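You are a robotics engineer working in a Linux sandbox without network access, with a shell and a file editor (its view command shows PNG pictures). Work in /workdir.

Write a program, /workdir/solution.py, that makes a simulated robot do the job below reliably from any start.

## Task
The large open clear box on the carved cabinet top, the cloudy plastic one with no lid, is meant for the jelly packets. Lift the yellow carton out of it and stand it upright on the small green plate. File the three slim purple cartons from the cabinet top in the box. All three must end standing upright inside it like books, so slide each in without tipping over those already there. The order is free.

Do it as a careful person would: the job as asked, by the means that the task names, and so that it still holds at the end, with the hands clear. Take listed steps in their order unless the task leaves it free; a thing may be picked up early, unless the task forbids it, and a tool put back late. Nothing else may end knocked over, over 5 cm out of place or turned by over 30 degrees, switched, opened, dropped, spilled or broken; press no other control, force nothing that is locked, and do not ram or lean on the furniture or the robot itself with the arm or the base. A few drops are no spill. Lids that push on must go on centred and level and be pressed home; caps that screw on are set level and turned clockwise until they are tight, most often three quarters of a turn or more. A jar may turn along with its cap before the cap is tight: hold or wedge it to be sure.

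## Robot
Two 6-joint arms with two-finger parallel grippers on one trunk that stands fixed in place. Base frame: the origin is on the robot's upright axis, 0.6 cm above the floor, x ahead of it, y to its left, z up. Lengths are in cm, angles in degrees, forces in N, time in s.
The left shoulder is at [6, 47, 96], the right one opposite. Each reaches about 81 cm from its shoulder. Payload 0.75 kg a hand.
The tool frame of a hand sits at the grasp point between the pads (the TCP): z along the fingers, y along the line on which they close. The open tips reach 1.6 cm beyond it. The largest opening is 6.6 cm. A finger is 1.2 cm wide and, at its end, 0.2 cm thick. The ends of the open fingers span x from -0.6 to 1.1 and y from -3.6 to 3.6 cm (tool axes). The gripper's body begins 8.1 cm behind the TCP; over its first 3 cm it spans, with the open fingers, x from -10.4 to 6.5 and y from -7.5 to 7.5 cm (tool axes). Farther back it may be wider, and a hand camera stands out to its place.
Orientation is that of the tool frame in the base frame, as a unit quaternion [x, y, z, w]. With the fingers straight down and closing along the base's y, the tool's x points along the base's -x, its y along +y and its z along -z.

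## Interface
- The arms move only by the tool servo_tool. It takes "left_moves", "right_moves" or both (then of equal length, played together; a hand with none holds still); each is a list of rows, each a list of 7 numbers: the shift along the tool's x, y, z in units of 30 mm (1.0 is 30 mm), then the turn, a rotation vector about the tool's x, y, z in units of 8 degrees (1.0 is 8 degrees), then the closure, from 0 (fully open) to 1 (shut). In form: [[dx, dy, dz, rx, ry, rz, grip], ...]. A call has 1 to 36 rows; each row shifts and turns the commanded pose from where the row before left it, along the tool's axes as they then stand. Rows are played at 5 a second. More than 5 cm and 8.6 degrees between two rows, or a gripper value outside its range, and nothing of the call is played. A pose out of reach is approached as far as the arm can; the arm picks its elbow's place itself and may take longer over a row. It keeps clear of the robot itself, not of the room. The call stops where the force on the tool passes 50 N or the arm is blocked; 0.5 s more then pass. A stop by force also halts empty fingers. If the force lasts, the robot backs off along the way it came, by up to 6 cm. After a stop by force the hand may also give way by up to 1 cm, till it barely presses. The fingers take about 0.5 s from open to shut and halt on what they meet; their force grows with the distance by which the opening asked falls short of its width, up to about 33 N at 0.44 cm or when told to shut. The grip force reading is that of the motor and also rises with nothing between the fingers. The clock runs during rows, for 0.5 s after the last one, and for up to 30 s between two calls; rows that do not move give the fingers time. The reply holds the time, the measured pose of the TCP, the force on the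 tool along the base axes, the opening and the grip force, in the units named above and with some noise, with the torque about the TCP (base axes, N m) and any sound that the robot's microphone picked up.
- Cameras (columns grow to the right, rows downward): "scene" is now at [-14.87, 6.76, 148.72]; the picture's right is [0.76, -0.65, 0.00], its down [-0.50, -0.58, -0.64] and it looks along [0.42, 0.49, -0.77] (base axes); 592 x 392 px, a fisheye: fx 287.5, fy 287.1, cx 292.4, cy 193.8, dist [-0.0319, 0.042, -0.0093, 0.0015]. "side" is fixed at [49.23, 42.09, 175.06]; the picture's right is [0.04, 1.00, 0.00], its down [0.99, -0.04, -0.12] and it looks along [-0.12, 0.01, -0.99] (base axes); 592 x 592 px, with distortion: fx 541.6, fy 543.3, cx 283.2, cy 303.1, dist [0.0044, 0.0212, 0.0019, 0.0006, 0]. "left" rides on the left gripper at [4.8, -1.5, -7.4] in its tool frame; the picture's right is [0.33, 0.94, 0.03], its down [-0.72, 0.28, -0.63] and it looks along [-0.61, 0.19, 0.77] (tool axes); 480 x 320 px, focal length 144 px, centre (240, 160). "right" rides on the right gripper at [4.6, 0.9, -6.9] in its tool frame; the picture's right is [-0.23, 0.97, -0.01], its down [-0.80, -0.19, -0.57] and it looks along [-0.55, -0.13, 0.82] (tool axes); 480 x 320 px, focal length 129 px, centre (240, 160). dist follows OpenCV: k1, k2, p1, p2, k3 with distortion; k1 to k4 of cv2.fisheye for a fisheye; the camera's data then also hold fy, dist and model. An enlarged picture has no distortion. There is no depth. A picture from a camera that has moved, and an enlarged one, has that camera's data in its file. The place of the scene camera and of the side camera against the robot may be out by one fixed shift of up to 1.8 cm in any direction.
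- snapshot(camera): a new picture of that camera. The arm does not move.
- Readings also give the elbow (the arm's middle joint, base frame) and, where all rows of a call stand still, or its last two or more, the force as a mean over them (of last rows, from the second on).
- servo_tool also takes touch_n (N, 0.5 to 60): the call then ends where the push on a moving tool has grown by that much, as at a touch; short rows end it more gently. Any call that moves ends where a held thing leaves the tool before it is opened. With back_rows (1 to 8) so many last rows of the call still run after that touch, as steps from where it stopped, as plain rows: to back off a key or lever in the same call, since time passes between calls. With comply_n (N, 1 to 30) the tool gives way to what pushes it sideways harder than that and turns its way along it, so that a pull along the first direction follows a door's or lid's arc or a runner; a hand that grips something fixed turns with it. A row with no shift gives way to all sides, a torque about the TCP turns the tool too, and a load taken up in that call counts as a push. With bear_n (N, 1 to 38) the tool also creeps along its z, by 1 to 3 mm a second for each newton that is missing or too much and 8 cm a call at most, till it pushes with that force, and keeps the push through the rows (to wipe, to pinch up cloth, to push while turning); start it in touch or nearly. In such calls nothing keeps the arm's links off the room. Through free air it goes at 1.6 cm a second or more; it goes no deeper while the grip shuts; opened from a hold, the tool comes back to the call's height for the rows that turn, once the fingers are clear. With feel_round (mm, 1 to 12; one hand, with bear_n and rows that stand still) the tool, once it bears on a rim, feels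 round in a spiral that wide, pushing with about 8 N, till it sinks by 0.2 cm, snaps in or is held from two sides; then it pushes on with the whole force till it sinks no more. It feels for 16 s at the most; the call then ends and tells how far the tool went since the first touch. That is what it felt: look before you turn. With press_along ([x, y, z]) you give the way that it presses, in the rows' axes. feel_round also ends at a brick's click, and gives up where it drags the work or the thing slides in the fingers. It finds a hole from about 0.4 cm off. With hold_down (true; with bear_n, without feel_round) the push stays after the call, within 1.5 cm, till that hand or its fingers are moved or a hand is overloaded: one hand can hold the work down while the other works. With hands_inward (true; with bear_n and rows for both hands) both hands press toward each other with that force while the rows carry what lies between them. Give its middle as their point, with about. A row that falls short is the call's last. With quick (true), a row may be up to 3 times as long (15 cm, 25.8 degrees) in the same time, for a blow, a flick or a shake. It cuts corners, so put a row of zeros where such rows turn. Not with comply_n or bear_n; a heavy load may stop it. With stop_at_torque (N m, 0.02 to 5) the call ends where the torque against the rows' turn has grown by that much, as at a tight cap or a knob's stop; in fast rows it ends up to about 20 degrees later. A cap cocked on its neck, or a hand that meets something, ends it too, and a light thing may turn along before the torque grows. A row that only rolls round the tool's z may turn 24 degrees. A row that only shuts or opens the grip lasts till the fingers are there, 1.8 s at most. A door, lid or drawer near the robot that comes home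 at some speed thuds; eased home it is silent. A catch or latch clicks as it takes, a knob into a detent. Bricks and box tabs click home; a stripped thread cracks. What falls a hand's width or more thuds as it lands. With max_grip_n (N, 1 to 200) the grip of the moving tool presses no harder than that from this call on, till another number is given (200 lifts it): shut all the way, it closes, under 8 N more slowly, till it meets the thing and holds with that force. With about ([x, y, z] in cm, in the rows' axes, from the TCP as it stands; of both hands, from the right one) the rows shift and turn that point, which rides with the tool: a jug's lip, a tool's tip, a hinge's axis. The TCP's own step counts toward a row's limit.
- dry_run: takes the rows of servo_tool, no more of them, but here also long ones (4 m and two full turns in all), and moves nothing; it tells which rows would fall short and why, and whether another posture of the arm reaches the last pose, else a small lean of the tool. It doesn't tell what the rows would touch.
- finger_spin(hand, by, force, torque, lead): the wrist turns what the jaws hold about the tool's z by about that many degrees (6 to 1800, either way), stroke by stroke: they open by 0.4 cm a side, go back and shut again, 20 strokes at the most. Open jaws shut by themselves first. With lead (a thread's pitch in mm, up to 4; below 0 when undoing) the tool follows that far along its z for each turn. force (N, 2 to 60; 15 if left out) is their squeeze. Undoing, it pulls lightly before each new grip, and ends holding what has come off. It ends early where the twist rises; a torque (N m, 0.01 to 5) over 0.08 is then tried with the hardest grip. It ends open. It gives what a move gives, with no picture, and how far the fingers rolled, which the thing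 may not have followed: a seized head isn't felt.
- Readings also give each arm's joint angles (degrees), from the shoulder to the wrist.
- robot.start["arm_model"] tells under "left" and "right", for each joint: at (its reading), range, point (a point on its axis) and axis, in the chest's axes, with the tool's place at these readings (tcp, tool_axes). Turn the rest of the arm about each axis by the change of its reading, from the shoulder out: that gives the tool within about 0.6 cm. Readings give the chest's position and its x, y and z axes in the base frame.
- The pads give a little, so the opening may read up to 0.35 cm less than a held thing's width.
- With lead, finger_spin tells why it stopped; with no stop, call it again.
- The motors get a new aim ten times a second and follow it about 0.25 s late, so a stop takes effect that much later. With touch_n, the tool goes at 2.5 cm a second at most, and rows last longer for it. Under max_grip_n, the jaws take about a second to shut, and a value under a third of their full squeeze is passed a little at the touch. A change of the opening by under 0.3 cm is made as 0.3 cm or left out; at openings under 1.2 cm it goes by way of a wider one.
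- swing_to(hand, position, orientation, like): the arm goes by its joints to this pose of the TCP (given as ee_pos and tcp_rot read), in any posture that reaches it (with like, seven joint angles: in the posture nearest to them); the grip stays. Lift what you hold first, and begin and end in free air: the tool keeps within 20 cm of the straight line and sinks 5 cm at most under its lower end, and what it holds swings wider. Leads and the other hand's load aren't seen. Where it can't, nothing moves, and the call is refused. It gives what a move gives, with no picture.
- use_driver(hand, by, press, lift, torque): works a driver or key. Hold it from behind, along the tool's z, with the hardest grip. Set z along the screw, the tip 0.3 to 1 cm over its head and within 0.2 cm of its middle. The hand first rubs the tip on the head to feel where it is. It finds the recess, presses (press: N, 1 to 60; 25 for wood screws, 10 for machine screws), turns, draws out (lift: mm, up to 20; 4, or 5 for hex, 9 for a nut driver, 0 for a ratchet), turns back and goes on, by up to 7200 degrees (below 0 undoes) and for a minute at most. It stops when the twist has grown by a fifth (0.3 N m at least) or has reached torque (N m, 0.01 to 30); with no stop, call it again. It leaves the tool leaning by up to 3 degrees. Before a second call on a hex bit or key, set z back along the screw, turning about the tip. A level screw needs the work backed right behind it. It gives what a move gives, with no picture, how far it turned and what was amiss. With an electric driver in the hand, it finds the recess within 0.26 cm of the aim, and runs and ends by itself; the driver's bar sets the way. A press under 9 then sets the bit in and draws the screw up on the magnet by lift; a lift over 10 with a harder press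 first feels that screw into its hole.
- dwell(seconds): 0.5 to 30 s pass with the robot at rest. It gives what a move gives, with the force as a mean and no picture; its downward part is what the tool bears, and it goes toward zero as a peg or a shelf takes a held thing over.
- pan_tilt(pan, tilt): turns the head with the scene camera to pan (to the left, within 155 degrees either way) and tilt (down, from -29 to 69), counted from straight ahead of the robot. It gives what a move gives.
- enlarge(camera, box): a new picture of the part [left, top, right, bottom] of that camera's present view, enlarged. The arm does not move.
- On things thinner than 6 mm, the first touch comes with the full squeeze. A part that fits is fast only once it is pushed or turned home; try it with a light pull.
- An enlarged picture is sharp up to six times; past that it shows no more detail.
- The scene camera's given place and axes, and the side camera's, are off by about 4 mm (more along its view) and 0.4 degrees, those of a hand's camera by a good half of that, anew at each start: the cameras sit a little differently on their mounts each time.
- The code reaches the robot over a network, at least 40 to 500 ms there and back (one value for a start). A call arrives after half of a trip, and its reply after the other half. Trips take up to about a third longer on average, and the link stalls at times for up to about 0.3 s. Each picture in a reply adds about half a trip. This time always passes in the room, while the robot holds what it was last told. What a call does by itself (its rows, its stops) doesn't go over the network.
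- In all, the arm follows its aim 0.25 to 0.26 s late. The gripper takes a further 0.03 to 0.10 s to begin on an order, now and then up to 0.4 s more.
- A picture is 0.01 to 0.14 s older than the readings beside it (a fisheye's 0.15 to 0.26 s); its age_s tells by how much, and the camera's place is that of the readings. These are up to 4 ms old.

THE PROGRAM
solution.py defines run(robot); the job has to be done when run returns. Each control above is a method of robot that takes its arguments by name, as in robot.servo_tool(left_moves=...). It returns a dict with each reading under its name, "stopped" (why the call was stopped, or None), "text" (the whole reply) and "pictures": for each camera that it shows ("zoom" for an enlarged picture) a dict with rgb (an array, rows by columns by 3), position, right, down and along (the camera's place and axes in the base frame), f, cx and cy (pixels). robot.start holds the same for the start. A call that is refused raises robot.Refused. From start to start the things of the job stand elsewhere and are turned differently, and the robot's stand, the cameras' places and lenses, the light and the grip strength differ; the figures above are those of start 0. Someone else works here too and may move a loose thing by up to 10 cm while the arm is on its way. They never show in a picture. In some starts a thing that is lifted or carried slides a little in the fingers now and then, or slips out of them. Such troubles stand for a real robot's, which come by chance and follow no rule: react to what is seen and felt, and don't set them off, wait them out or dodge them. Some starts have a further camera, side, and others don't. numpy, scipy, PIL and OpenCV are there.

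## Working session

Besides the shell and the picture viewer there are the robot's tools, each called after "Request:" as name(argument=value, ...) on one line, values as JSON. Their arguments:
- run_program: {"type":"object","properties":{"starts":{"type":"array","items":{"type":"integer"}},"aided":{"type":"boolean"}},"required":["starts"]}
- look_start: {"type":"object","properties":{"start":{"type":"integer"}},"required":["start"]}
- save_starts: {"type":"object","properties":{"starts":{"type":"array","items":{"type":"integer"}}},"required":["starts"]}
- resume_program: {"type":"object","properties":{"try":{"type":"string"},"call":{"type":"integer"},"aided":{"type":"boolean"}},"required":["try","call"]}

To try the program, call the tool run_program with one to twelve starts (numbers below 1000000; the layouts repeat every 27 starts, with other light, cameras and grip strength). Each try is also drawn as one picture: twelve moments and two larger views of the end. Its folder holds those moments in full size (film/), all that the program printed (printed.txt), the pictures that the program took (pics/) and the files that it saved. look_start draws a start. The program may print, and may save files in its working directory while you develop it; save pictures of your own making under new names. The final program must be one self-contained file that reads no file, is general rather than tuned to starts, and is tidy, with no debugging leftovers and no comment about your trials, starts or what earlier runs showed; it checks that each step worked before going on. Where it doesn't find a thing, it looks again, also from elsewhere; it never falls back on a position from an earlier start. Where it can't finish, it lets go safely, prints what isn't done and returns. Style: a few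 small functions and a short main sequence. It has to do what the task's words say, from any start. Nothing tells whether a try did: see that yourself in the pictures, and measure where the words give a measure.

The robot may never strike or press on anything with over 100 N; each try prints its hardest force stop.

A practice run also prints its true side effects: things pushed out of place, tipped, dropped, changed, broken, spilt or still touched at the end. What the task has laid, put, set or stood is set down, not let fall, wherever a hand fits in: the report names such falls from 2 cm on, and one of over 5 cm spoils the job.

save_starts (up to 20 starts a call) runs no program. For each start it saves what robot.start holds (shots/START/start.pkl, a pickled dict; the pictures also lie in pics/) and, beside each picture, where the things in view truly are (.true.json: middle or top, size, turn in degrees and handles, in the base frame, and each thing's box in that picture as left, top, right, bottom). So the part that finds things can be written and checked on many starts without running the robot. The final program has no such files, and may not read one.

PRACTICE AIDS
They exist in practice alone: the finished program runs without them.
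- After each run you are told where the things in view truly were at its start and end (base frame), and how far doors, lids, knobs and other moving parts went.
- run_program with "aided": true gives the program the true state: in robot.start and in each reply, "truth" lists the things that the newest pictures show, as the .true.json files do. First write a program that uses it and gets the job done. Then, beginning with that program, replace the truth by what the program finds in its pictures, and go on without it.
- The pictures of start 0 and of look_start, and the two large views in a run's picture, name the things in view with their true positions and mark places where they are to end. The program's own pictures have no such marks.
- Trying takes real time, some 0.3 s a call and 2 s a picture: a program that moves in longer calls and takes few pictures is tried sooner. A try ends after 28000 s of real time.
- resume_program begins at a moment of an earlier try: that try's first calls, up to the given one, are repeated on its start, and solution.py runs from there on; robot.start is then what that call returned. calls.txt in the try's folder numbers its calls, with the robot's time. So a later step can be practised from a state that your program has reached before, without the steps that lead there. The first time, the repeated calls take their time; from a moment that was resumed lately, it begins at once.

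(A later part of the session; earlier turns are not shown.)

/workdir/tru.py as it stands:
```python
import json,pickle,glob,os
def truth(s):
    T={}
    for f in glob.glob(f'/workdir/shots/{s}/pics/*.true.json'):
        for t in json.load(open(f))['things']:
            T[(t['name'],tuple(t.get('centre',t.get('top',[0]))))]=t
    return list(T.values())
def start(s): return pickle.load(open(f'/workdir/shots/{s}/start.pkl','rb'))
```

View /workdir/tmp/m0.png

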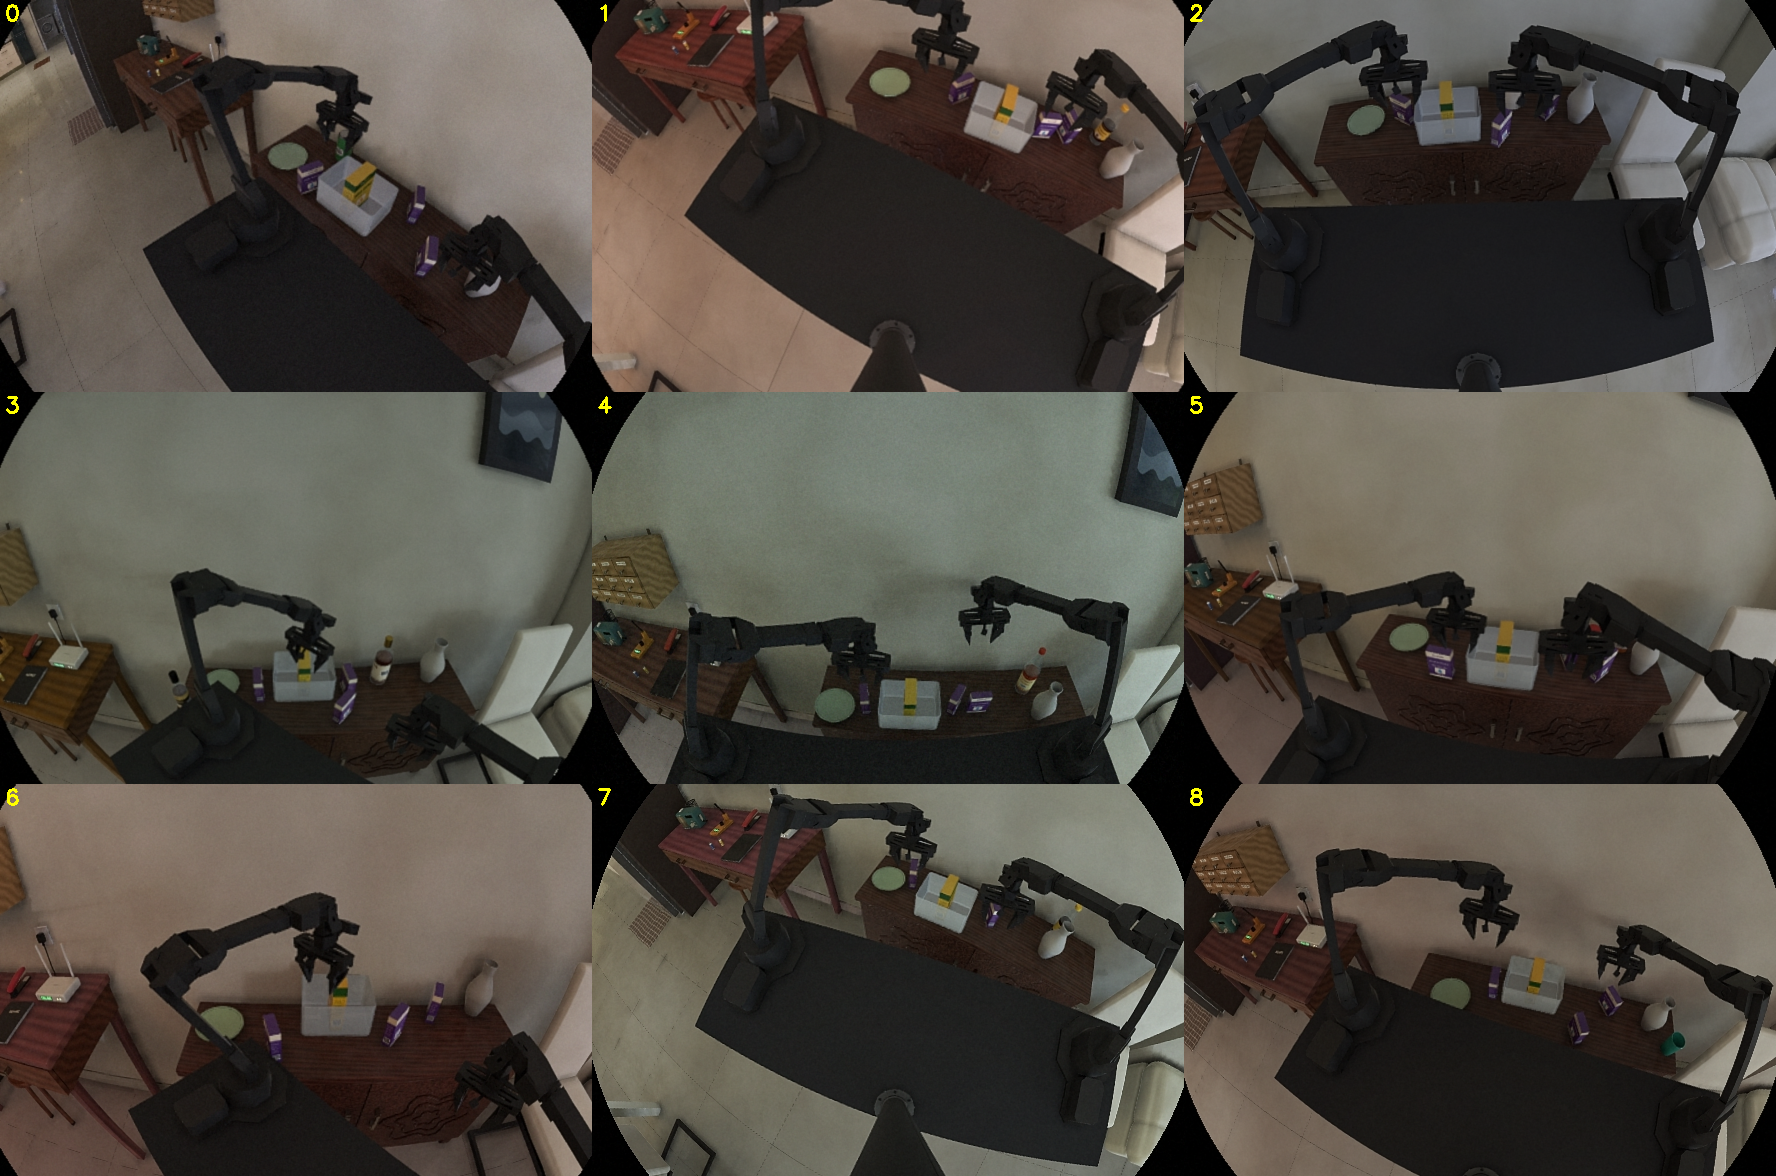

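View /workdir/tmp/m1.png

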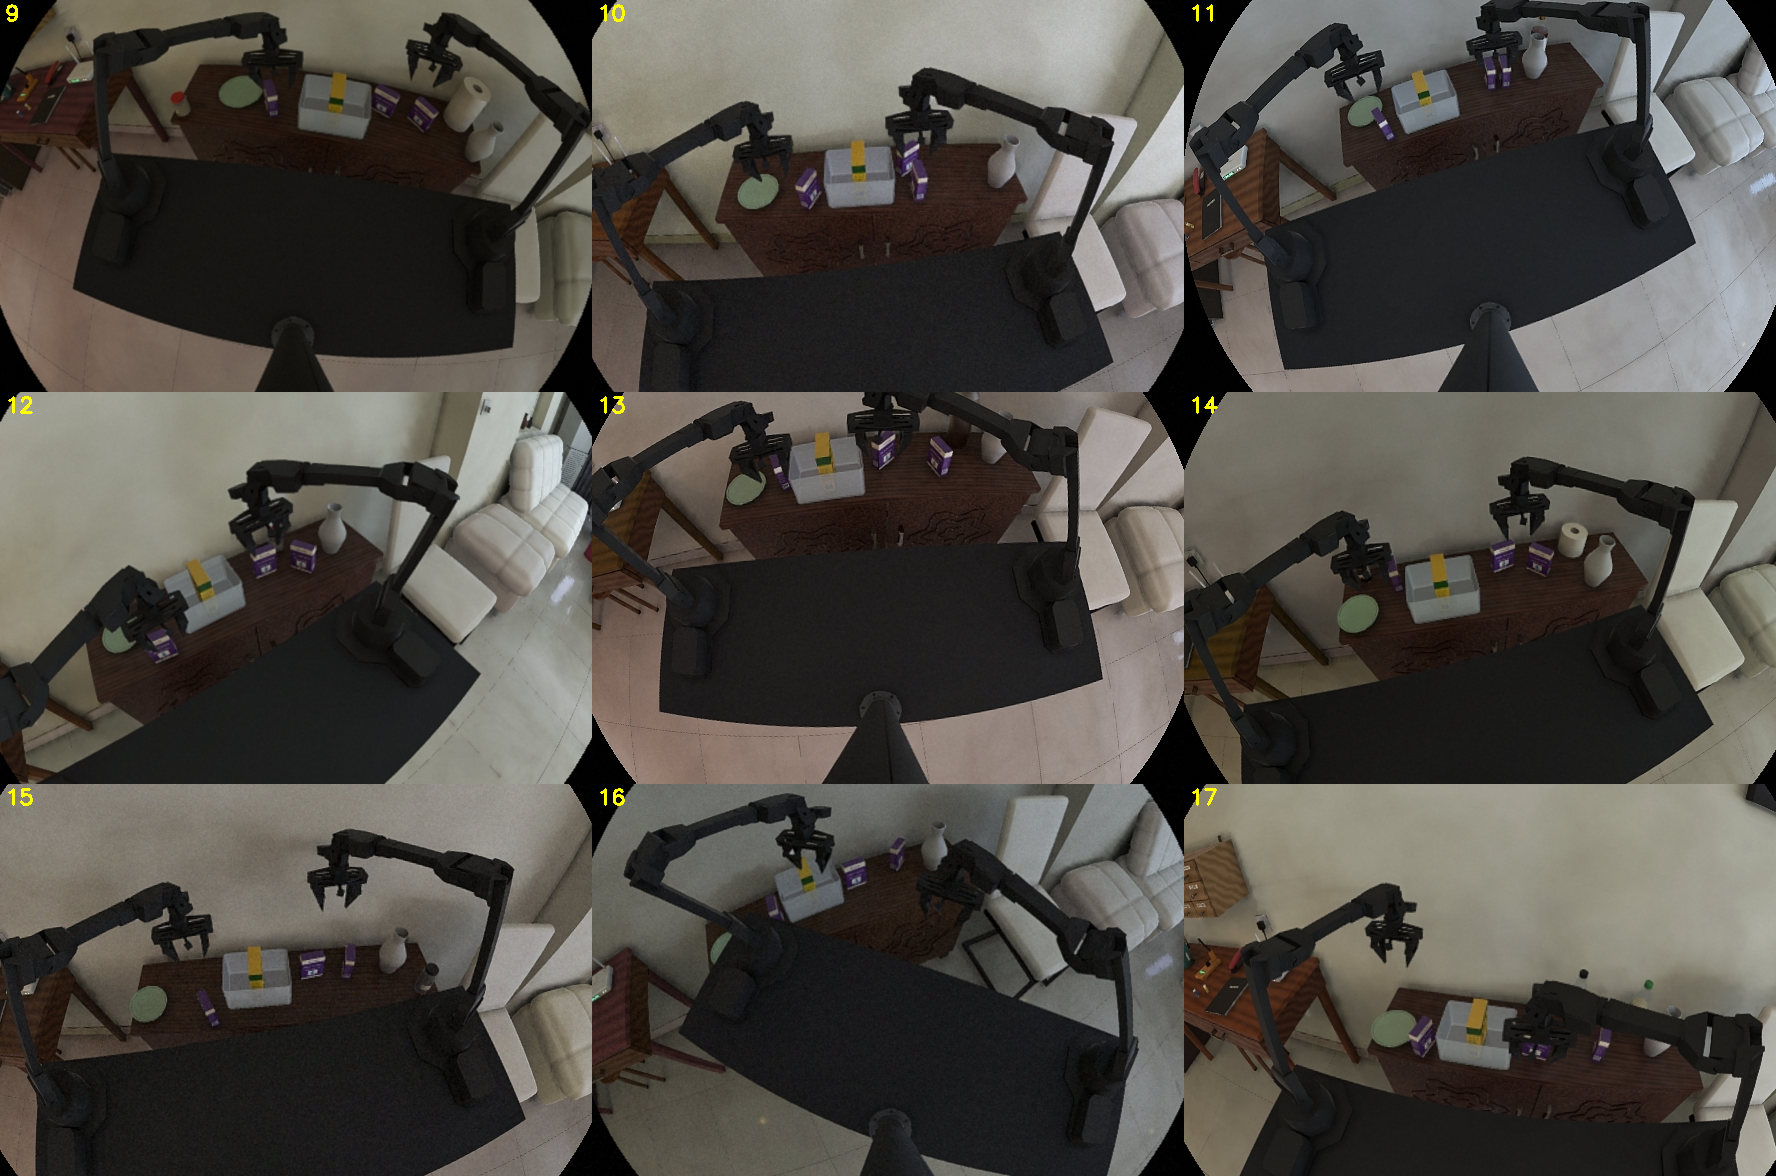

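```bash
cd /workdir && python3 -c "
from tru import *
import numpy as np, cv2
ims=[]
for s in range(1,13):
    im=start(s)['pictures']['side']['rgb'][:,:,::-1].copy()
    im=cv2.resize(im,(440,440*im.shape[0]//im.shape[1]),interpolation=cv2.INTER_AREA)
    im=cv2.copyMakeBorder(im,0,440-im.shape[0],0,0,0)
    cv2.putText(im,str(s),(5,20),0,0.7,(0,255,255),2)
    ims.append(im)
cv2.imwrite(f'tmp/m0.png',np.vstack([np.hstack(ims[i:i+4]) for i in (0,4,8)]))
for s in range(40):
    P=start(s)['pictures']
    p=P['side'];q=P['scene']
    print(s,p['position'],p['along'].round(2),p['f'],p['rgb'].shape,p.get('model'),'|',q['f'],q.get('model'),q['rgb'].shape,P['left']['f'],P['right']['f'],P['left'].get('model'))
"
```

```text
0 [ 49.23  42.09 175.06] [-0.12  0.   -0.99] 541.6 (592, 592, 3) radial | 287.5 fisheye (392, 592, 3) 144.1 128.6 None
1 [ 36.57  16.85 170.48] [ 0.08 -0.04 -1.  ] 592.4 (592, 592, 3) radial | 300.1 fisheye (392, 592, 3) 142.1 141.7 None
2 [ 61.31  30.99 175.14] [-0.11 -0.18 -0.98] 551.1 (592, 592, 3) radial | 299.4 fisheye (392, 592, 3) 133.7 148.6 None
3 [ 43.21  40.01 169.74] [-0.12 -0.01 -0.99] 519.3 (592, 592, 3) radial | 278.1 fisheye (392, 592, 3) 124.3 119.9 None
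4 [-12.   -17.41 185.6 ] [ 0.39  0.16 -0.91] 798.9 (592, 592, 3) radial | 281.0 fisheye (392, 592, 3) 122.0 143.7 None
5 [ 38.08   1.59 189.74] [ 0.11  0.12 -0.99] 616.9 (592, 592, 3) radial | 264.3 fisheye (392, 592, 3) 151.7 129.2 None
6 [ 32.52  50.79 191.18] [ 0.02 -0.02 -1.  ] 553.2 (592, 592, 3) radial | 304.5 fisheye (392, 592, 3) 123.9 132.5 None
7 [ 35.42  38.01 193.84] [ 0.1  -0.27 -0.96] 791.0 (592, 592, 3) radial | 267.7 fisheye (392, 592, 3) 150.9 148.3 None
8 [  2.65   1.19 157.89] [ 0.3   0.07 -0.95] 600.1 (592, 592, 3) radial | 274.3 fisheye (392, 592, 3) 125.0 137.4 None
9 [ 43.64  19.65 173.18] [ 0.04 -0.18 -0.98] 604.7 (592, 592, 3) radial | 286.4 fisheye (392, 592, 3) 136.3 130.3 None
10 [ 54.74  26.96 173.07] [-0.1  -0.2  -0.98] 500.1 (592, 592, 3) radial | 294.1 fisheye (392, 592, 3) 143.9 120.5 None
11 [ 45.63 -15.05 169.32] [-0.03  0.2  -0.98] 558.6 (592, 592, 3) radial | 277.5 fisheye (392, 592, 3) 141.7 134.8 None
12 [ 58.32   7.37 176.81] [-0.18 -0.13 -0.98] 490.9 (592, 592, 3) radial | 298.1 fisheye (392, 592, 3) 149.7 131.8 None
13 [ 49.48  36.02 179.53] [-0.06 -0.18 -0.98] 554.9 (592, 592, 3) radial | 283.0 fisheye (392, 592, 3) 148.3 128.8 None
14 [ 54.1   30.26 168.58] [-0.12 -0.27 -0.95] 591.8 (592, 592, 3) radial | 288.4 fisheye (392, 592, 3) 131.7 125.8 None
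15 [ 14.03   2.61 204.67] [ 0.14 -0.01 -0.99] 743.9 (592, 592, 3) radial | 301.3 fisheye (392, 592, 3) 135.8 143.2 None
16 [  0.74  59.65 207.23] [ 0.17 -0.15 -0.97] 773.6 (592, 592, 3) radial | 287.5 fisheye (392, 592, 3) 134.8 151.0 None
17 [ 12.09  16.1  172.53] [ 0.28 -0.04 -0.96] 608.7 (592, 592, 3) radial | 304.8 fisheye (392, 592, 3) 123.2 133.3 None
18 [ 49.55  32.13 166.76] [-0.12 -0.2  -0.97] 577.2 (592, 592, 3) radial | 286.2 fisheye (392, 592, 3) 140.0 139.3 None
19 [ 11.29  16.89 160.1 ] [ 0.18 -0.16 -0.97] 675.6 (592, 592, 3) radial | 305.4 fisheye (392, 592, 3) 146.6 146.4 None
20 [6.0000e-02 1.0210e+01 1.5553e+02] [ 0.33 -0.04 -0.94] 735.7 (592, 592, 3) radial | 277.4 fisheye (392, 592, 3) 143.8 137.8 None
21 [ 39.84 -12.03 176.12] [ 0.15  0.29 -0.95] 587.4 (592, 592, 3) radial | 289.2 fisheye (392, 592, 3) 127.5 133.0 None
22 [ 58.14 -18.18 168.49] [-0.16  0.24 -0.96] 525.3 (592, 592, 3) radial | 273.8 fisheye (392, 592, 3) 150.3 149.0 None
23 [ 47.26 -14.8  167.52] [-0.1   0.18 -0.98] 547.9 (592, 592, 3) radial | 274.9 fisheye (392, 592, 3) 123.8 150.8 None
24 [ 51.71   7.89 171.26] [-0.06 -0.   -1.  ] 521.9 (592, 592, 3) radial | 278.6 fisheye (392, 592, 3) 151.5 143.1 None
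25 [ 36.9  -16.37 174.4 ] [ 0.14  0.15 -0.98] 546.0 (592, 592, 3) radial | 272.3 fisheye (392, 592, 3) 149.6 125.6 None
26 [ 52.52  32.6  160.38] [-0.12 -0.34 -0.93] 523.5 (592, 592, 3) radial | 297.9 fisheye (392, 592, 3) 122.0 122.9 None
27 [ 32.39  65.75 172.23] [ 0.08 -0.24 -0.97] 568.5 (592, 592, 3) radial | 268.9 fisheye (392, 592, 3) 120.8 145.0 None
28 [ 56.48   8.57 205.67] [-0.09  0.04 -1.  ] 806.9 (592, 592, 3) radial | 273.4 fisheye (392, 592, 3) 130.1 133.7 None
29 [ 36.74  16.61 177.9 ] [ 0.14 -0.05 -0.99] 598.6 (592, 592, 3) radial | 250.9 fisheye (392, 592, 3) 151.5 131.4 None
30 [ 47.1   27.19 202.04] [-0.15  0.11 -0.98] 815.0 (592, 592, 3) radial | 308.5 fisheye (392, 592, 3) 122.8 137.6 None
31 [  3.81 -14.24 154.26] [ 0.35  0.2  -0.91] 601.0 (592, 592, 3) radial | 273.5 fisheye (392, 592, 3) 143.0 141.2 None
32 [ 61.95  34.98 185.88] [-0.13 -0.18 -0.98] 532.9 (592, 592, 3) radial | 292.0 fisheye (392, 592, 3) 134.0 136.4 None
33 [ 39.68  11.65 222.28] [-0.02  0.29 -0.96] 791.0 (592, 592, 3) radial | 273.1 fisheye (392, 592, 3) 133.0 142.5 None
34 [ 50.35  25.5  161.22] [-0.06 -0.2  -0.98] 651.4 (592, 592, 3) radial | 278.0 fisheye (392, 592, 3) 129.3 128.9 None
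35 [ -3.77 -22.14 189.06] [ 0.27  0.23 -0.93] 813.8 (592, 592, 3) radial | 318.0 fisheye (392, 592, 3) 129.1 125.5 None
36 [ 53.33  -9.56 174.61] [-0.03  0.12 -0.99] 542.4 (592, 592, 3) radial | 297.0 fisheye (392, 592, 3) 144.1 122.5 None
37 [ 48.73 -12.86 172.07] [-0.02  0.22 -0.98] 598.5 (592, 592, 3) radial | 271.9 fisheye (392, 592, 3) 145.6 143.4 None
38 [ 25.18 -23.07 164.26] [ 0.31  0.32 -0.9 ] 613.0 (592, 592, 3) radial | 282.4 fisheye (392, 592, 3) 133.1 132.4 None
39 [ 55.3  -18.32 180.24] [-0.12  0.04 -0.99] 550.1 (592, 592, 3) radial | 291.6 fisheye (392, 592, 3) 151.8 128.4 None
```

View /workdir/tmp/m0.png

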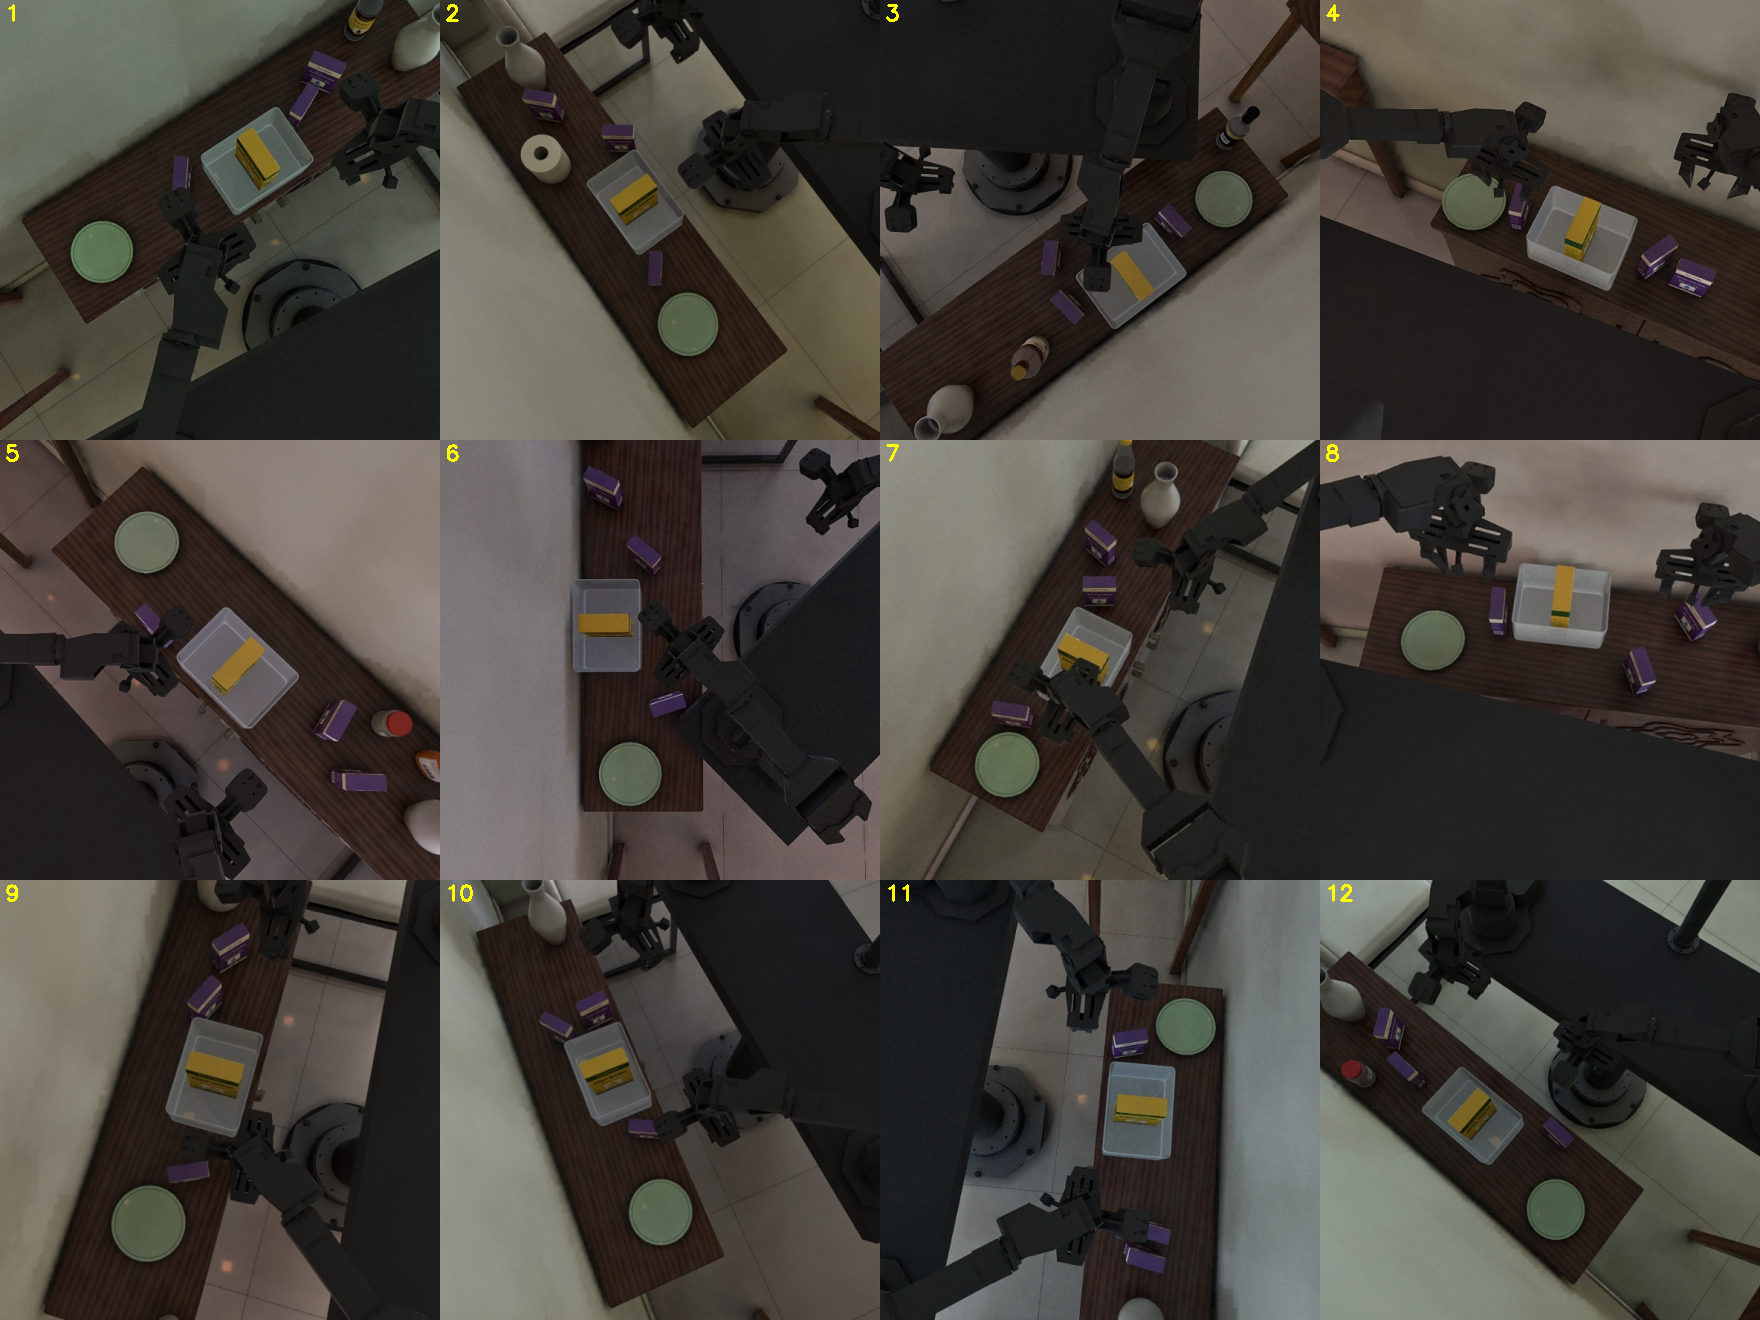

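```bash
cd /workdir && cat > solution.py <<'E'
import numpy as np, pickle, time, os, sys
from scipy.spatial.transform import Rotation as R
LOG=[]
def pose(r,h): return np.array(r[h+'_ee_pos']),R.from_quat(r[h+'_tcp_rot'])
def rows(p0,R0,p1,R1,g,step=3.0,ang=7):
    rv=(R0.inv()*R1).as_rotvec()
    n=max(1,int(np.ceil(max(np.linalg.norm(p1-p0)/step,np.degrees(np.linalg.norm(rv))/ang))))
    out=[];Rc=R0
    for i in range(n):
        out.append([*(Rc.inv().apply((p1-p0)/n)/3),*(np.degrees(rv)/n/8),g]);Rc=Rc*R.from_rotvec(rv/n)
    return [[float(x) for x in r] for r in out]
def ori(yaw,pitch=0):
    return R.from_euler('z',yaw,degrees=True)*R.from_euler('y',180-pitch,degrees=True)
def run(robot):
    print(os.getcwd(),os.listdir('.'),sys.version,os.cpu_count())
    st=robot.start
    T=st['truth'];print(T[0] if isinstance(T,list) else T.keys())
    cmd={h:pose(st,h) for h in('left','right')}
    def log(tag,r):
        LOG.append((tag,r));return r
    def go(h,p,Rt,g=0,**k):
        t=time.time()
        p=np.array(p,float)
        r=robot.servo_tool(**{h+'_moves':rows(*cmd[h],p,Rt,g)},**k)
        cmd[h]=(p,Rt)
        pm,Rm=pose(r,h)
        print(h,p,'err',(pm-p).round(2),np.degrees((Rm*Rt.inv()).as_rotvec()).round(1),'F',r[h+'_wrist_force'],r['stopped'],r['t'],list(r['pictures']),round(time.time()-t,1))
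        return log('go',r)
    r=go('left',[30,47,104],ori(0));print(r['text'])
    r=go('left',[30,47,104],ori(0))
    r=go('left',[30,47,104],ori(0))
    r=go('right',[30,-47,104],ori(0))
    r=log('pt',robot.pan_tilt(pan=0,tilt=48));print(list(r['pictures']))
    r=log('scene',robot.snapshot(camera='scene'));print(r['text'])
    r=log('zoom',robot.enlarge(camera='scene',box=[130,110,470,270]));print(r['text']);print({k:(v if k!='rgb' else v.shape) for k,v in r['pictures']['zoom'].items()})
    r=log('zoom',robot.enlarge(camera='scene',box=[250,140,400,240]));print({k:(v if k!='rgb' else v.shape) for k,v in r['pictures']['zoom'].items()})
    print(robot.dry_run(left_moves=[[-15,0,0,0,0,0,0]]))
    go('left',[50,20,100],ori(-31,20))
    log('left',robot.snapshot(camera='left'))
    for z in (90,84,80):
        go('left',[56.9,16.3,z],ori(-31,20))
        log('left',robot.snapshot(camera='left'))
    r=log('zoom',robot.enlarge(camera='left',box=[120,20,360,180]));print({k:(v if k!='rgb' else v.shape) for k,v in r['pictures']['zoom'].items()})
    r=log('zoom',robot.enlarge(camera='left',box=[0,0,480,320]));print({k:(v if k!='rgb' else v.shape) for k,v in r['pictures']['zoom'].items()})
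    for d in (.3,.6,.9,1.2,.9,.6,.3,0):
        go('left',[56.9,16.3+d,80],ori(-31,20))
    for d in (.3,.6,.9,1.2,.9,.6,.3,0):
        go('left',[56.9,16.3,80+d],ori(-31,20))
    go('left',[56.9,16.3,92],ori(-31,20))
    go('left',[52.1,0.2,92],ori(6,35))
    log('left',robot.snapshot(camera='left'))
    go('left',[52.1,0.2,86],ori(6,35))
    log('left',robot.snapshot(camera='left'))
    r=log('zoom',robot.enlarge(camera='scene',box=[200,80,400,240]))
    log('side',robot.snapshot(camera='side'))
    pickle.dump(LOG,open('log.pkl','wb'))
E
```

```text
(no output)
```

Request:
run_program(starts=[1], aided=true)

```text
start 1: the program ran to its end; ended at 47 s after 42 calls; force stops 0; side effects: none; picture: runs/003_start1/film.png
truly, at the start (base frame, cm): dried mango box middle [52.1, 0.2, 73.6], turned -174.0 degrees; small plate middle [50.9, 40.5, 66.1], turned -77.0 degrees; jelly powder box middle [56.9, 16.3, 70.7], turned 149.0 degrees; jelly powder box middle [63.7, -23.5, 70.7], turned 39.0 degrees; jelly powder box middle [58.7, -15.1, 70.7], turned -60.0 degrees; food box middle [52.1, 0.2, 71.0], turned -84.0 degrees; vase middle [58.9, -44.3, 75.2], turned 149.0 degrees; soy sauce bottle middle [70.7, -37.5, 76.0], turned -127.0 degrees
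truly, at the end (base frame, cm): dried mango box middle [52.1, 0.2, 73.6], turned -174.0 degrees; small plate middle [50.9, 40.5, 66.1], turned -77.0 degrees; jelly powder box middle [56.9, 16.3, 70.7], turned 149.0 degrees; food box top [52.1, 0.2, 65.6], turned -84.0 degrees; jelly powder box middle [63.7, -23.5, 70.7], turned 39.0 degrees; jelly powder box middle [58.7, -15.1, 70.7], turned -60.0 degrees; food box middle [52.1, 0.2, 71.0], turned -84.0 degrees; vase middle [58.9, -44.3, 75.2], turned 149.0 degrees; soy sauce bottle middle [70.7, -37.5, 76.0], turned -127.0 degrees
left [56.9 16.3 80. ] err [ 0.22 -0.31  0.87] [-0.3 -0.2 -0.3] F [5.1, -3.4, 5.8] None 21.4 [] 2.0
{'position': array([50.69, 18.99, 86.06]), 'right': array([ 0.3457,  0.9297, -0.1271]), 'down': array([ 0.5529, -0.0924,  0.8281]), 'along': array([ 0.7581, -0.3565, -0.546 ]), 'f': 284.3, 'cx': 240.0, 'cy': 280.0, 'age_s': 0.09, 'rgb': (320, 480, 3)}
{'position': array([50.69, 18.99, 86.06]), 'right': array([ 0.3457,  0.9297, -0.1271]), 'down': array([ 0.5529, -0.0924,  0.8281]), 'along': array([ 0.7581, -0.3565, -0.546 ]), 'f': 142.1, 'cx': 240.0, 'cy': 160.0, 'age_s': 0.098, 'rgb': (320, 480, 3)}
left [56.9 16.6 80. ] err [ 0.14 -0.31  0.49] [-0.1 -0.1 -0.4] F [6.7, -4.9, 3.7] None 23.9 [] 1.6
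left [56.9 16.9 80. ] err [ 0.06 -0.24  0.17] [ 0.1  0.3 -0.3] F [9.2, -7.3, 2.5] None 25.0 [] 1.4
left [56.9 17.2 80. ] err [ 0.01 -0.24 -0.05] [ 0.2  0.6 -0.3] F [11.2, -7.4, 0.8] None 26.0 [] 1.3
left [56.9 17.5 80. ] err [-0.13 -0.23 -0.43] [ 0.2  0.8 -0.4] F [13.4, -7.9, -0.2] None 27.1 [] 1.3
left [56.9 17.2 80. ] err [-0.11  0.12 -0.46] [ 0.3  0.8 -0.2] F [-1.9, 2.4, -0.3] None 28.1 [] 1.8
left [56.9 16.9 80. ] err [-0.13  0.23 -0.36] [ 0.3  0.7 -0.2] F [-15.4, 10.3, -0.7] None 29.2 [] 1.4
left [56.9 16.6 80. ] err [-0.08  0.18 -0.11] [ 0.1  0.5 -0.1] F [-17.3, 10.8, -0.2] None 30.2 [] 1.4
left [56.9 16.3 80. ] err [0.   0.11 0.2 ] [-0.1  0.2 -0.2] F [-18.6, 12.3, 1.7] None 31.3 [] 1.3
left [56.9 16.3 80.3] err [-0.08  0.11 -0.04] [ 0.1  0.4 -0.2] F [-17.0, 11.6, 0.4] None 32.3 [] 1.3
left [56.9 16.3 80.6] err [-0.1   0.12 -0.3 ] [ 0.1  0.5 -0.2] F [-16.3, 10.6, 0.2] None 33.4 [] 1.6
left [56.9 16.3 80.9] err [-0.15  0.11 -0.63] [ 0.2  0.7 -0.2] F [-10.8, 6.6, -1.4] None 34.4 [] 1.3
left [56.9 16.3 81.2] err [-0.22  0.16 -0.96] [ 0.4  1.  -0.3] F [-3.6, 2.2, -3.6] None 35.5 [] 1.4
left [56.9 16.3 80.9] err [-0.23  0.17 -0.66] [ 0.4  1.  -0.3] F [-6.7, 4.8, 0.4] None 36.5 [] 1.4
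left [56.9 16.3 80.6] err [-0.2   0.15 -0.35] [ 0.4  0.9 -0.3] F [-5.6, 3.2, 2.0] None 37.5 [] 1.4
left [56.9 16.3 80.3] err [-0.11  0.1  -0.02] [ 0.1  0.5 -0.2] F [-4.4, 2.5, 2.5] None 38.6 [] 1.6
left [56.9 16.3 80. ] err [-0.01  0.05  0.34] [-0.1  0.3 -0.2] F [-3.4, 1.5, 3.5] None 39.6 [] 1.3
left [56.9 16.3 92. ] err [-0.26  0.12 -2.41] [ 1.   2.2 -0.4] F [-3.2, 0.6, -9.1] None 41.3 [] 2.1
left [52.1  0.2 92. ] err [0.17 0.08 0.32] [-0.3  0.   0. ] F [-8.3, 12.1, 1.0] None 43.5 [] 2.8
left [52.1  0.2 86. ] err [ 0.11  0.25 -1.24] [1.1 0.8 0.3] F [17.7, -22.2, -0.8] None 45.2 [] 1.8
```

```bash
cd /workdir; ls runs/003_start1 runs/003_start1/pics; head -c 5500 runs/003_start1/printed.txt
```

```text
runs/003_start1:
calls.txt
film
film.png
log.pkl
pics
printed.txt
solution.py

runs/003_start1/pics:
000_left.json
000_left.png
000_right.json
000_right.png
000_scene.json
000_scene.png
000_side.json
000_side.png
008_scene.json
008_scene.png
009_zoom.json
009_zoom.png
010_zoom.json
010_zoom.png
013_left.json
013_left.png
016_left.json
016_left.png
018_left.json
018_left.png
021_left.json
021_left.png
022_zoom.json
022_zoom.png
023_zoom.json
023_zoom.png
046_left.json
046_left.png
048_left.json
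048_left.png
049_zoom.json
049_zoom.png
050_side.json
050_side.png
/workdir/runs/003_start1 ['.link', 'solution.py', 'printed.txt', 'pics'] 3.13.15 (main, Aug  5 2026, 12:25:43) [GCC 15.3.0] 2
{'name': 'dried mango box', 'centre': [52.1, 0.2, 73.6], 'size': [10.4, 3.8, 16.1], 'yaw': -174.0, 'tilt': 0, 'foot_top_z': [65.6, 81.6]}
left [ 30.  47. 104.] err [-0.02  0.14 -0.49] [-0.6  0.7  0.1] F [4.1, -1.9, -5.3] None 3.1 [] 4.4
t: 3.1
left_ee_pos: [29.98, 47.14, 103.51]
left_tcp_rot: [-0.001, 1.0, -0.005, -0.006]
left_wrist_force: [4.1, -1.9, -5.3]
left_ft_torque: [0.05, -0.44, 0.02]
left_opening: 6.6
left_grasp_force: 0.1
left_joint angles: [-0.8, -21.9, 0.0, 116.8, 0.5, 85.8, -0.8]
left_elbow: [0.3, 46.89, 126.09]
right_ee_pos: [39.91, -12.38, 94.19]
right_tcp_rot: [-0.002, 1.0, -0.004, -0.005]
right_wrist_force: [3.5, 3.8, 2.2]
right_ft_torque: [-0.27, 0.23, 0.01]
right_opening: 6.6
right_grasp_force: 0.1
right_joint angles: [45.6, 27.7, 0.0, 73.1, 0.0, 79.9, 45.4]
right_elbow: [19.48, -33.29, 119.8]
left joints allow a turn about the tool's z of: [170.0, -170.0]
chest position: [-0.0, -0.0, 96.0]
chest axes: [[1.0, 0.0, 0.0], [0.0, 1.0, 0.0], [0.0, 0.0, 1.0]]
head pan, tilt: [28.6, 68.8]
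left [ 30.  47. 104.] err [-0.05  0.13 -0.49] [-0.7  0.8 -0. ] F [3.6, -1.5, -7.3] None 4.2 [] 1.3
left [ 30.  47. 104.] err [-0.05  0.13 -0.49] [-0.7  0.8 -0. ] F [3.4, -1.2, -5.5] None 5.2 [] 1.3
right [ 30. -47. 104.] err [-0.02  0.12 -0.26] [0.8 0.1 0.1] F [10.3, -0.2, 1.3] None 8.7 [] 4.9
[]
taken
1.48 times; it has an f, cx and cy of its own
{'position': array([-1.1530e+01,  1.0000e-02,  1.4905e+02]), 'right': array([ 0.0014, -1.    ,  0.    ]), 'down': array([-0.7429, -0.0011, -0.6694]), 'along': array([ 0.6694,  0.001 , -0.7429]), 'f': 445.6, 'cx': 303.3, 'cy': 313.7, 'age_s': 0.234, 'rgb': (592, 592, 3)}
{'position': array([-1.1530e+01,  1.0000e-02,  1.4905e+02]), 'right': array([ 0.0014, -1.    ,  0.    ]), 'down': array([-0.7429, -0.0011, -0.6694]), 'along': array([ 0.6694,  0.001 , -0.7429]), 'f': 1133.8, 'cx': 206.7, 'cy': 335.4, 'age_s': 0.229, 'rgb': (592, 592, 3)}
{'stopped': None, 'text': 'left hand would fall short: row 1 (row 1: the arm is stretched; short by 15.6 cm and 0.0 degrees; no clear posture reaches the last pose from here)', 'left hand would fall short': 'row 1 (row 1: the arm is stretched; short by 15.6 cm and 0.0 degrees; no clear posture reaches the last pose from here)', 'truth': [{'name': 'dried mango box', 'centre': [52.1, 0.2, 73.6], 'size': [10.4, 3.8, 16.1], 'yaw': -174.0, 'tilt': 0, 'foot_top_z': [65.6, 81.6]}, {'name': 'small plate', 'centre': [50.9, 40.5, 66.1], 'size': [14.2, 14.2, 1.9], 'yaw': -77.0, 'tilt': 0, 'foot_top_z': [65.2, 67.1]}, {'name': 'jelly powder box', 'centre': [56.9, 16.3, 70.7], 'size': [7.5, 2.8, 11.0], 'yaw': 149.0, 'tilt': 0, 'foot_top_z': [65.2, 76.2]}, {'name': 'jelly powder box', 'centre': [63.7, -23.5, 70.7], 'size': [7.5, 2.8, 11.0], 'yaw': 39.0, 'tilt': 0, 'foot_top_z': [65.2, 76.2]}, {'name': 'jelly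 powder box', 'centre': [58.7, -15.1, 70.7], 'size': [7.5, 2.8, 11.0], 'yaw': -60.0, 'tilt': 0, 'foot_top_z': [65.2, 76.2]}, {'name': 'vase', 'centre': [58.9, -44.3, 75.2], 'size': [9.6, 9.6, 20.1], 'yaw': 149.0, 'tilt': 0, 'foot_top_z': [65.2, 85.3]}], 'pictures': {}}
left [ 50.  20. 100.] err [-0.32  0.34  0.44] [-0.1  0.3  0.1] F [-15.3, 10.7, -5.7] None 15.5 [] 4.3
left [56.9 16.3 90. ] err [-0.54  0.08  0.26] [ 0.3  0.6 -0.3] F [-18.6, 11.0, -0.5] None 17.8 [] 3.0
left [56.9 16.3 84. ] err [ 0.13 -0.26  0.71] [-0.3 -0.2 -0.3] F [4.8, -3.5, 5.5] None 19.6 [] 1.9
left [56.9 16.3 80. ] err [ 0.22 -0.31  0.87] [-0.3 -0.2 -0.3] F [5.1, -3.4, 5.8] None 21.4 [] 2.0
{'position': array([50.69, 18.99, 86.06]), 'right': array([ 0.3457,  0.9297, -0.1271]), 'down': array([ 0.5529, -0.0924,  0.8281]), 'along': array([ 0.7581, -0.3565, -0.546 ]), 'f': 284.3, 'cx': 240.0, 'cy': 280.0, 'age_s': 0.09, 'rgb': (320, 480, 3)}
{'position': array([50.69, 18.99, 86.06]), 'right': array([ 0.3457,  0.9297, -0.1271]), 'down': array([ 0.5529, -0.0924,  0.8281]), 'along': array([ 0.7581, -0.3565, -0.546 ]), 'f': 142.1, 'cx': 240.0, 'cy': 160.0, 'age_s': 0.098, 'rgb': (320, 480, 3)}
left [56.9 16.6 80. ] err [ 0.14 -0.31  0.49] [-0.1 -0.1 -0.4] F [6.7, -4.9, 3.7] None 23.9 [] 1.6
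left [56.9 16.9 80. ] err [ 0.06 -0.24  0.17] [ 0.1  0.3 -0.3] F [9.2, -7.3, 2.5] None 25.0 [] 1.4
left [56.9 17.2 80. ] err [ 0.01 -0.24 -0.05] [ 0.2  0.6 -0.3] F [11.2, -7.4, 0.8] None 26.0 [] 1.3
left [56.9 17.5 80. ] err [-0.13 -0.23 -0.43] [ 0.2  0.8 -0.4] F [13.4, -7.9, -0.2] None 27.1 [] 1.3
left [56.9 17.2 80. ] err [-0.11  0.12 -0.46] [ 0.3  0.8 -0.2] F [-1.9, 2.4, -0.3] None 28.1 [] 1.8
left [56.9 16.9 80. ] err [-0.13  0.23 -0.36] [ 0.3  0.7 -0.2] F [-15.4, 10.3, -0.7] None 29.2 [] 1.4
left [56.9 16.6 80. ] err [-0.08  0.18 -0.11] [ 0.1  0.5 -0.1] F [-17.3, 10.8, -0.2] None 30.2 [] 1.4
left [56.9 16.3 80. ] err [0.   0.11 0.2 ] [-0.1  0.2 -0.2] F [-18.6, 12.3, 1.7] None 31.3 [] 1.3
left [56.9 16.3 80.3] err [-0.08  0.11 -0.04] [ 0.1  0.4 -0.2] F [-17.0, 11.6, 0.4] None 32.3 [] 1.3
left [56.9 16.3 80.6] err [-0.1   0.12 -0.3 ] [ 0.1  0.5 -0.2] F [-16.3, 10.6, 0.2] None 33.4 [] 1.6
left [56.9 16.3 80.9] err [-0.15  0.11 -0.63] [ 0.2  0.7 -0.2] F [-10.8, 6.6, -1.4] None 34.4 [] 1.3
left [56.9 16.3 81.2] err [-0.22  0.16 -0.96] [ 0.4  1.  -0.3] F [-3.6, 2.2, -3.6] None 35.5 [] 1.4
left [56.9 16.3 80.9] err [-0.23  0.17 -0.66] [ 0.4  1.  -0.3] F [-6.7, 4.8, 0.4] None 36.5 [] 1.4
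left [56.9 16.3 80.6] err [-0.2   0.15 -0.35] [ 0.4  0.9 -0.3] F [-5.6, 3.2, 2
```

```bash
cd /workdir && cat > mont.py <<'E'
import sys,cv2,numpy as np
def mont(ims,cols,out,size=None,labels=None):
    if size: ims=[cv2.resize(i,(size,int(size*i.shape[0]/i.shape[1])),interpolation=cv2.INTER_AREA) for i in ims]
    H=max(i.shape[0] for i in ims);W=max(i.shape[1] for i in ims)
    ims=[cv2.copyMakeBorder(i,0,H-i.shape[0],0,W-i.shape[1],0) for i in ims]
    if labels:
        for i,l in zip(ims,labels): cv2.putText(i,str(l),(4,16),0,0.5,(0,255,255),1)
    while len(ims)%cols: ims.append(ims[0]*0)
    cv2.imwrite(out,np.vstack([np.hstack(ims[i:i+cols]) for i in range(0,len(ims),cols)]))
if __name__=='__main__':
    cols=int(sys.argv[1]);size=int(sys.argv[2])
    mont([cv2.imread(f) for f in sys.argv[3:]],cols,'/workdir/tmp/m.png',size or None,[f.split('/')[-1] for f in sys.argv[3:]])
E
P=runs/003_start1/pics; python3 mont.py 3 0 $P/{013_left,016_left,018_left,021_left,046_left,048_left}.png; cp tmp/m.png tmp/m0.png;  python3 mont.py 3 0 $P/{009_zoom,010_zoom,049_zoom}.png
```

```text
(no output)
```

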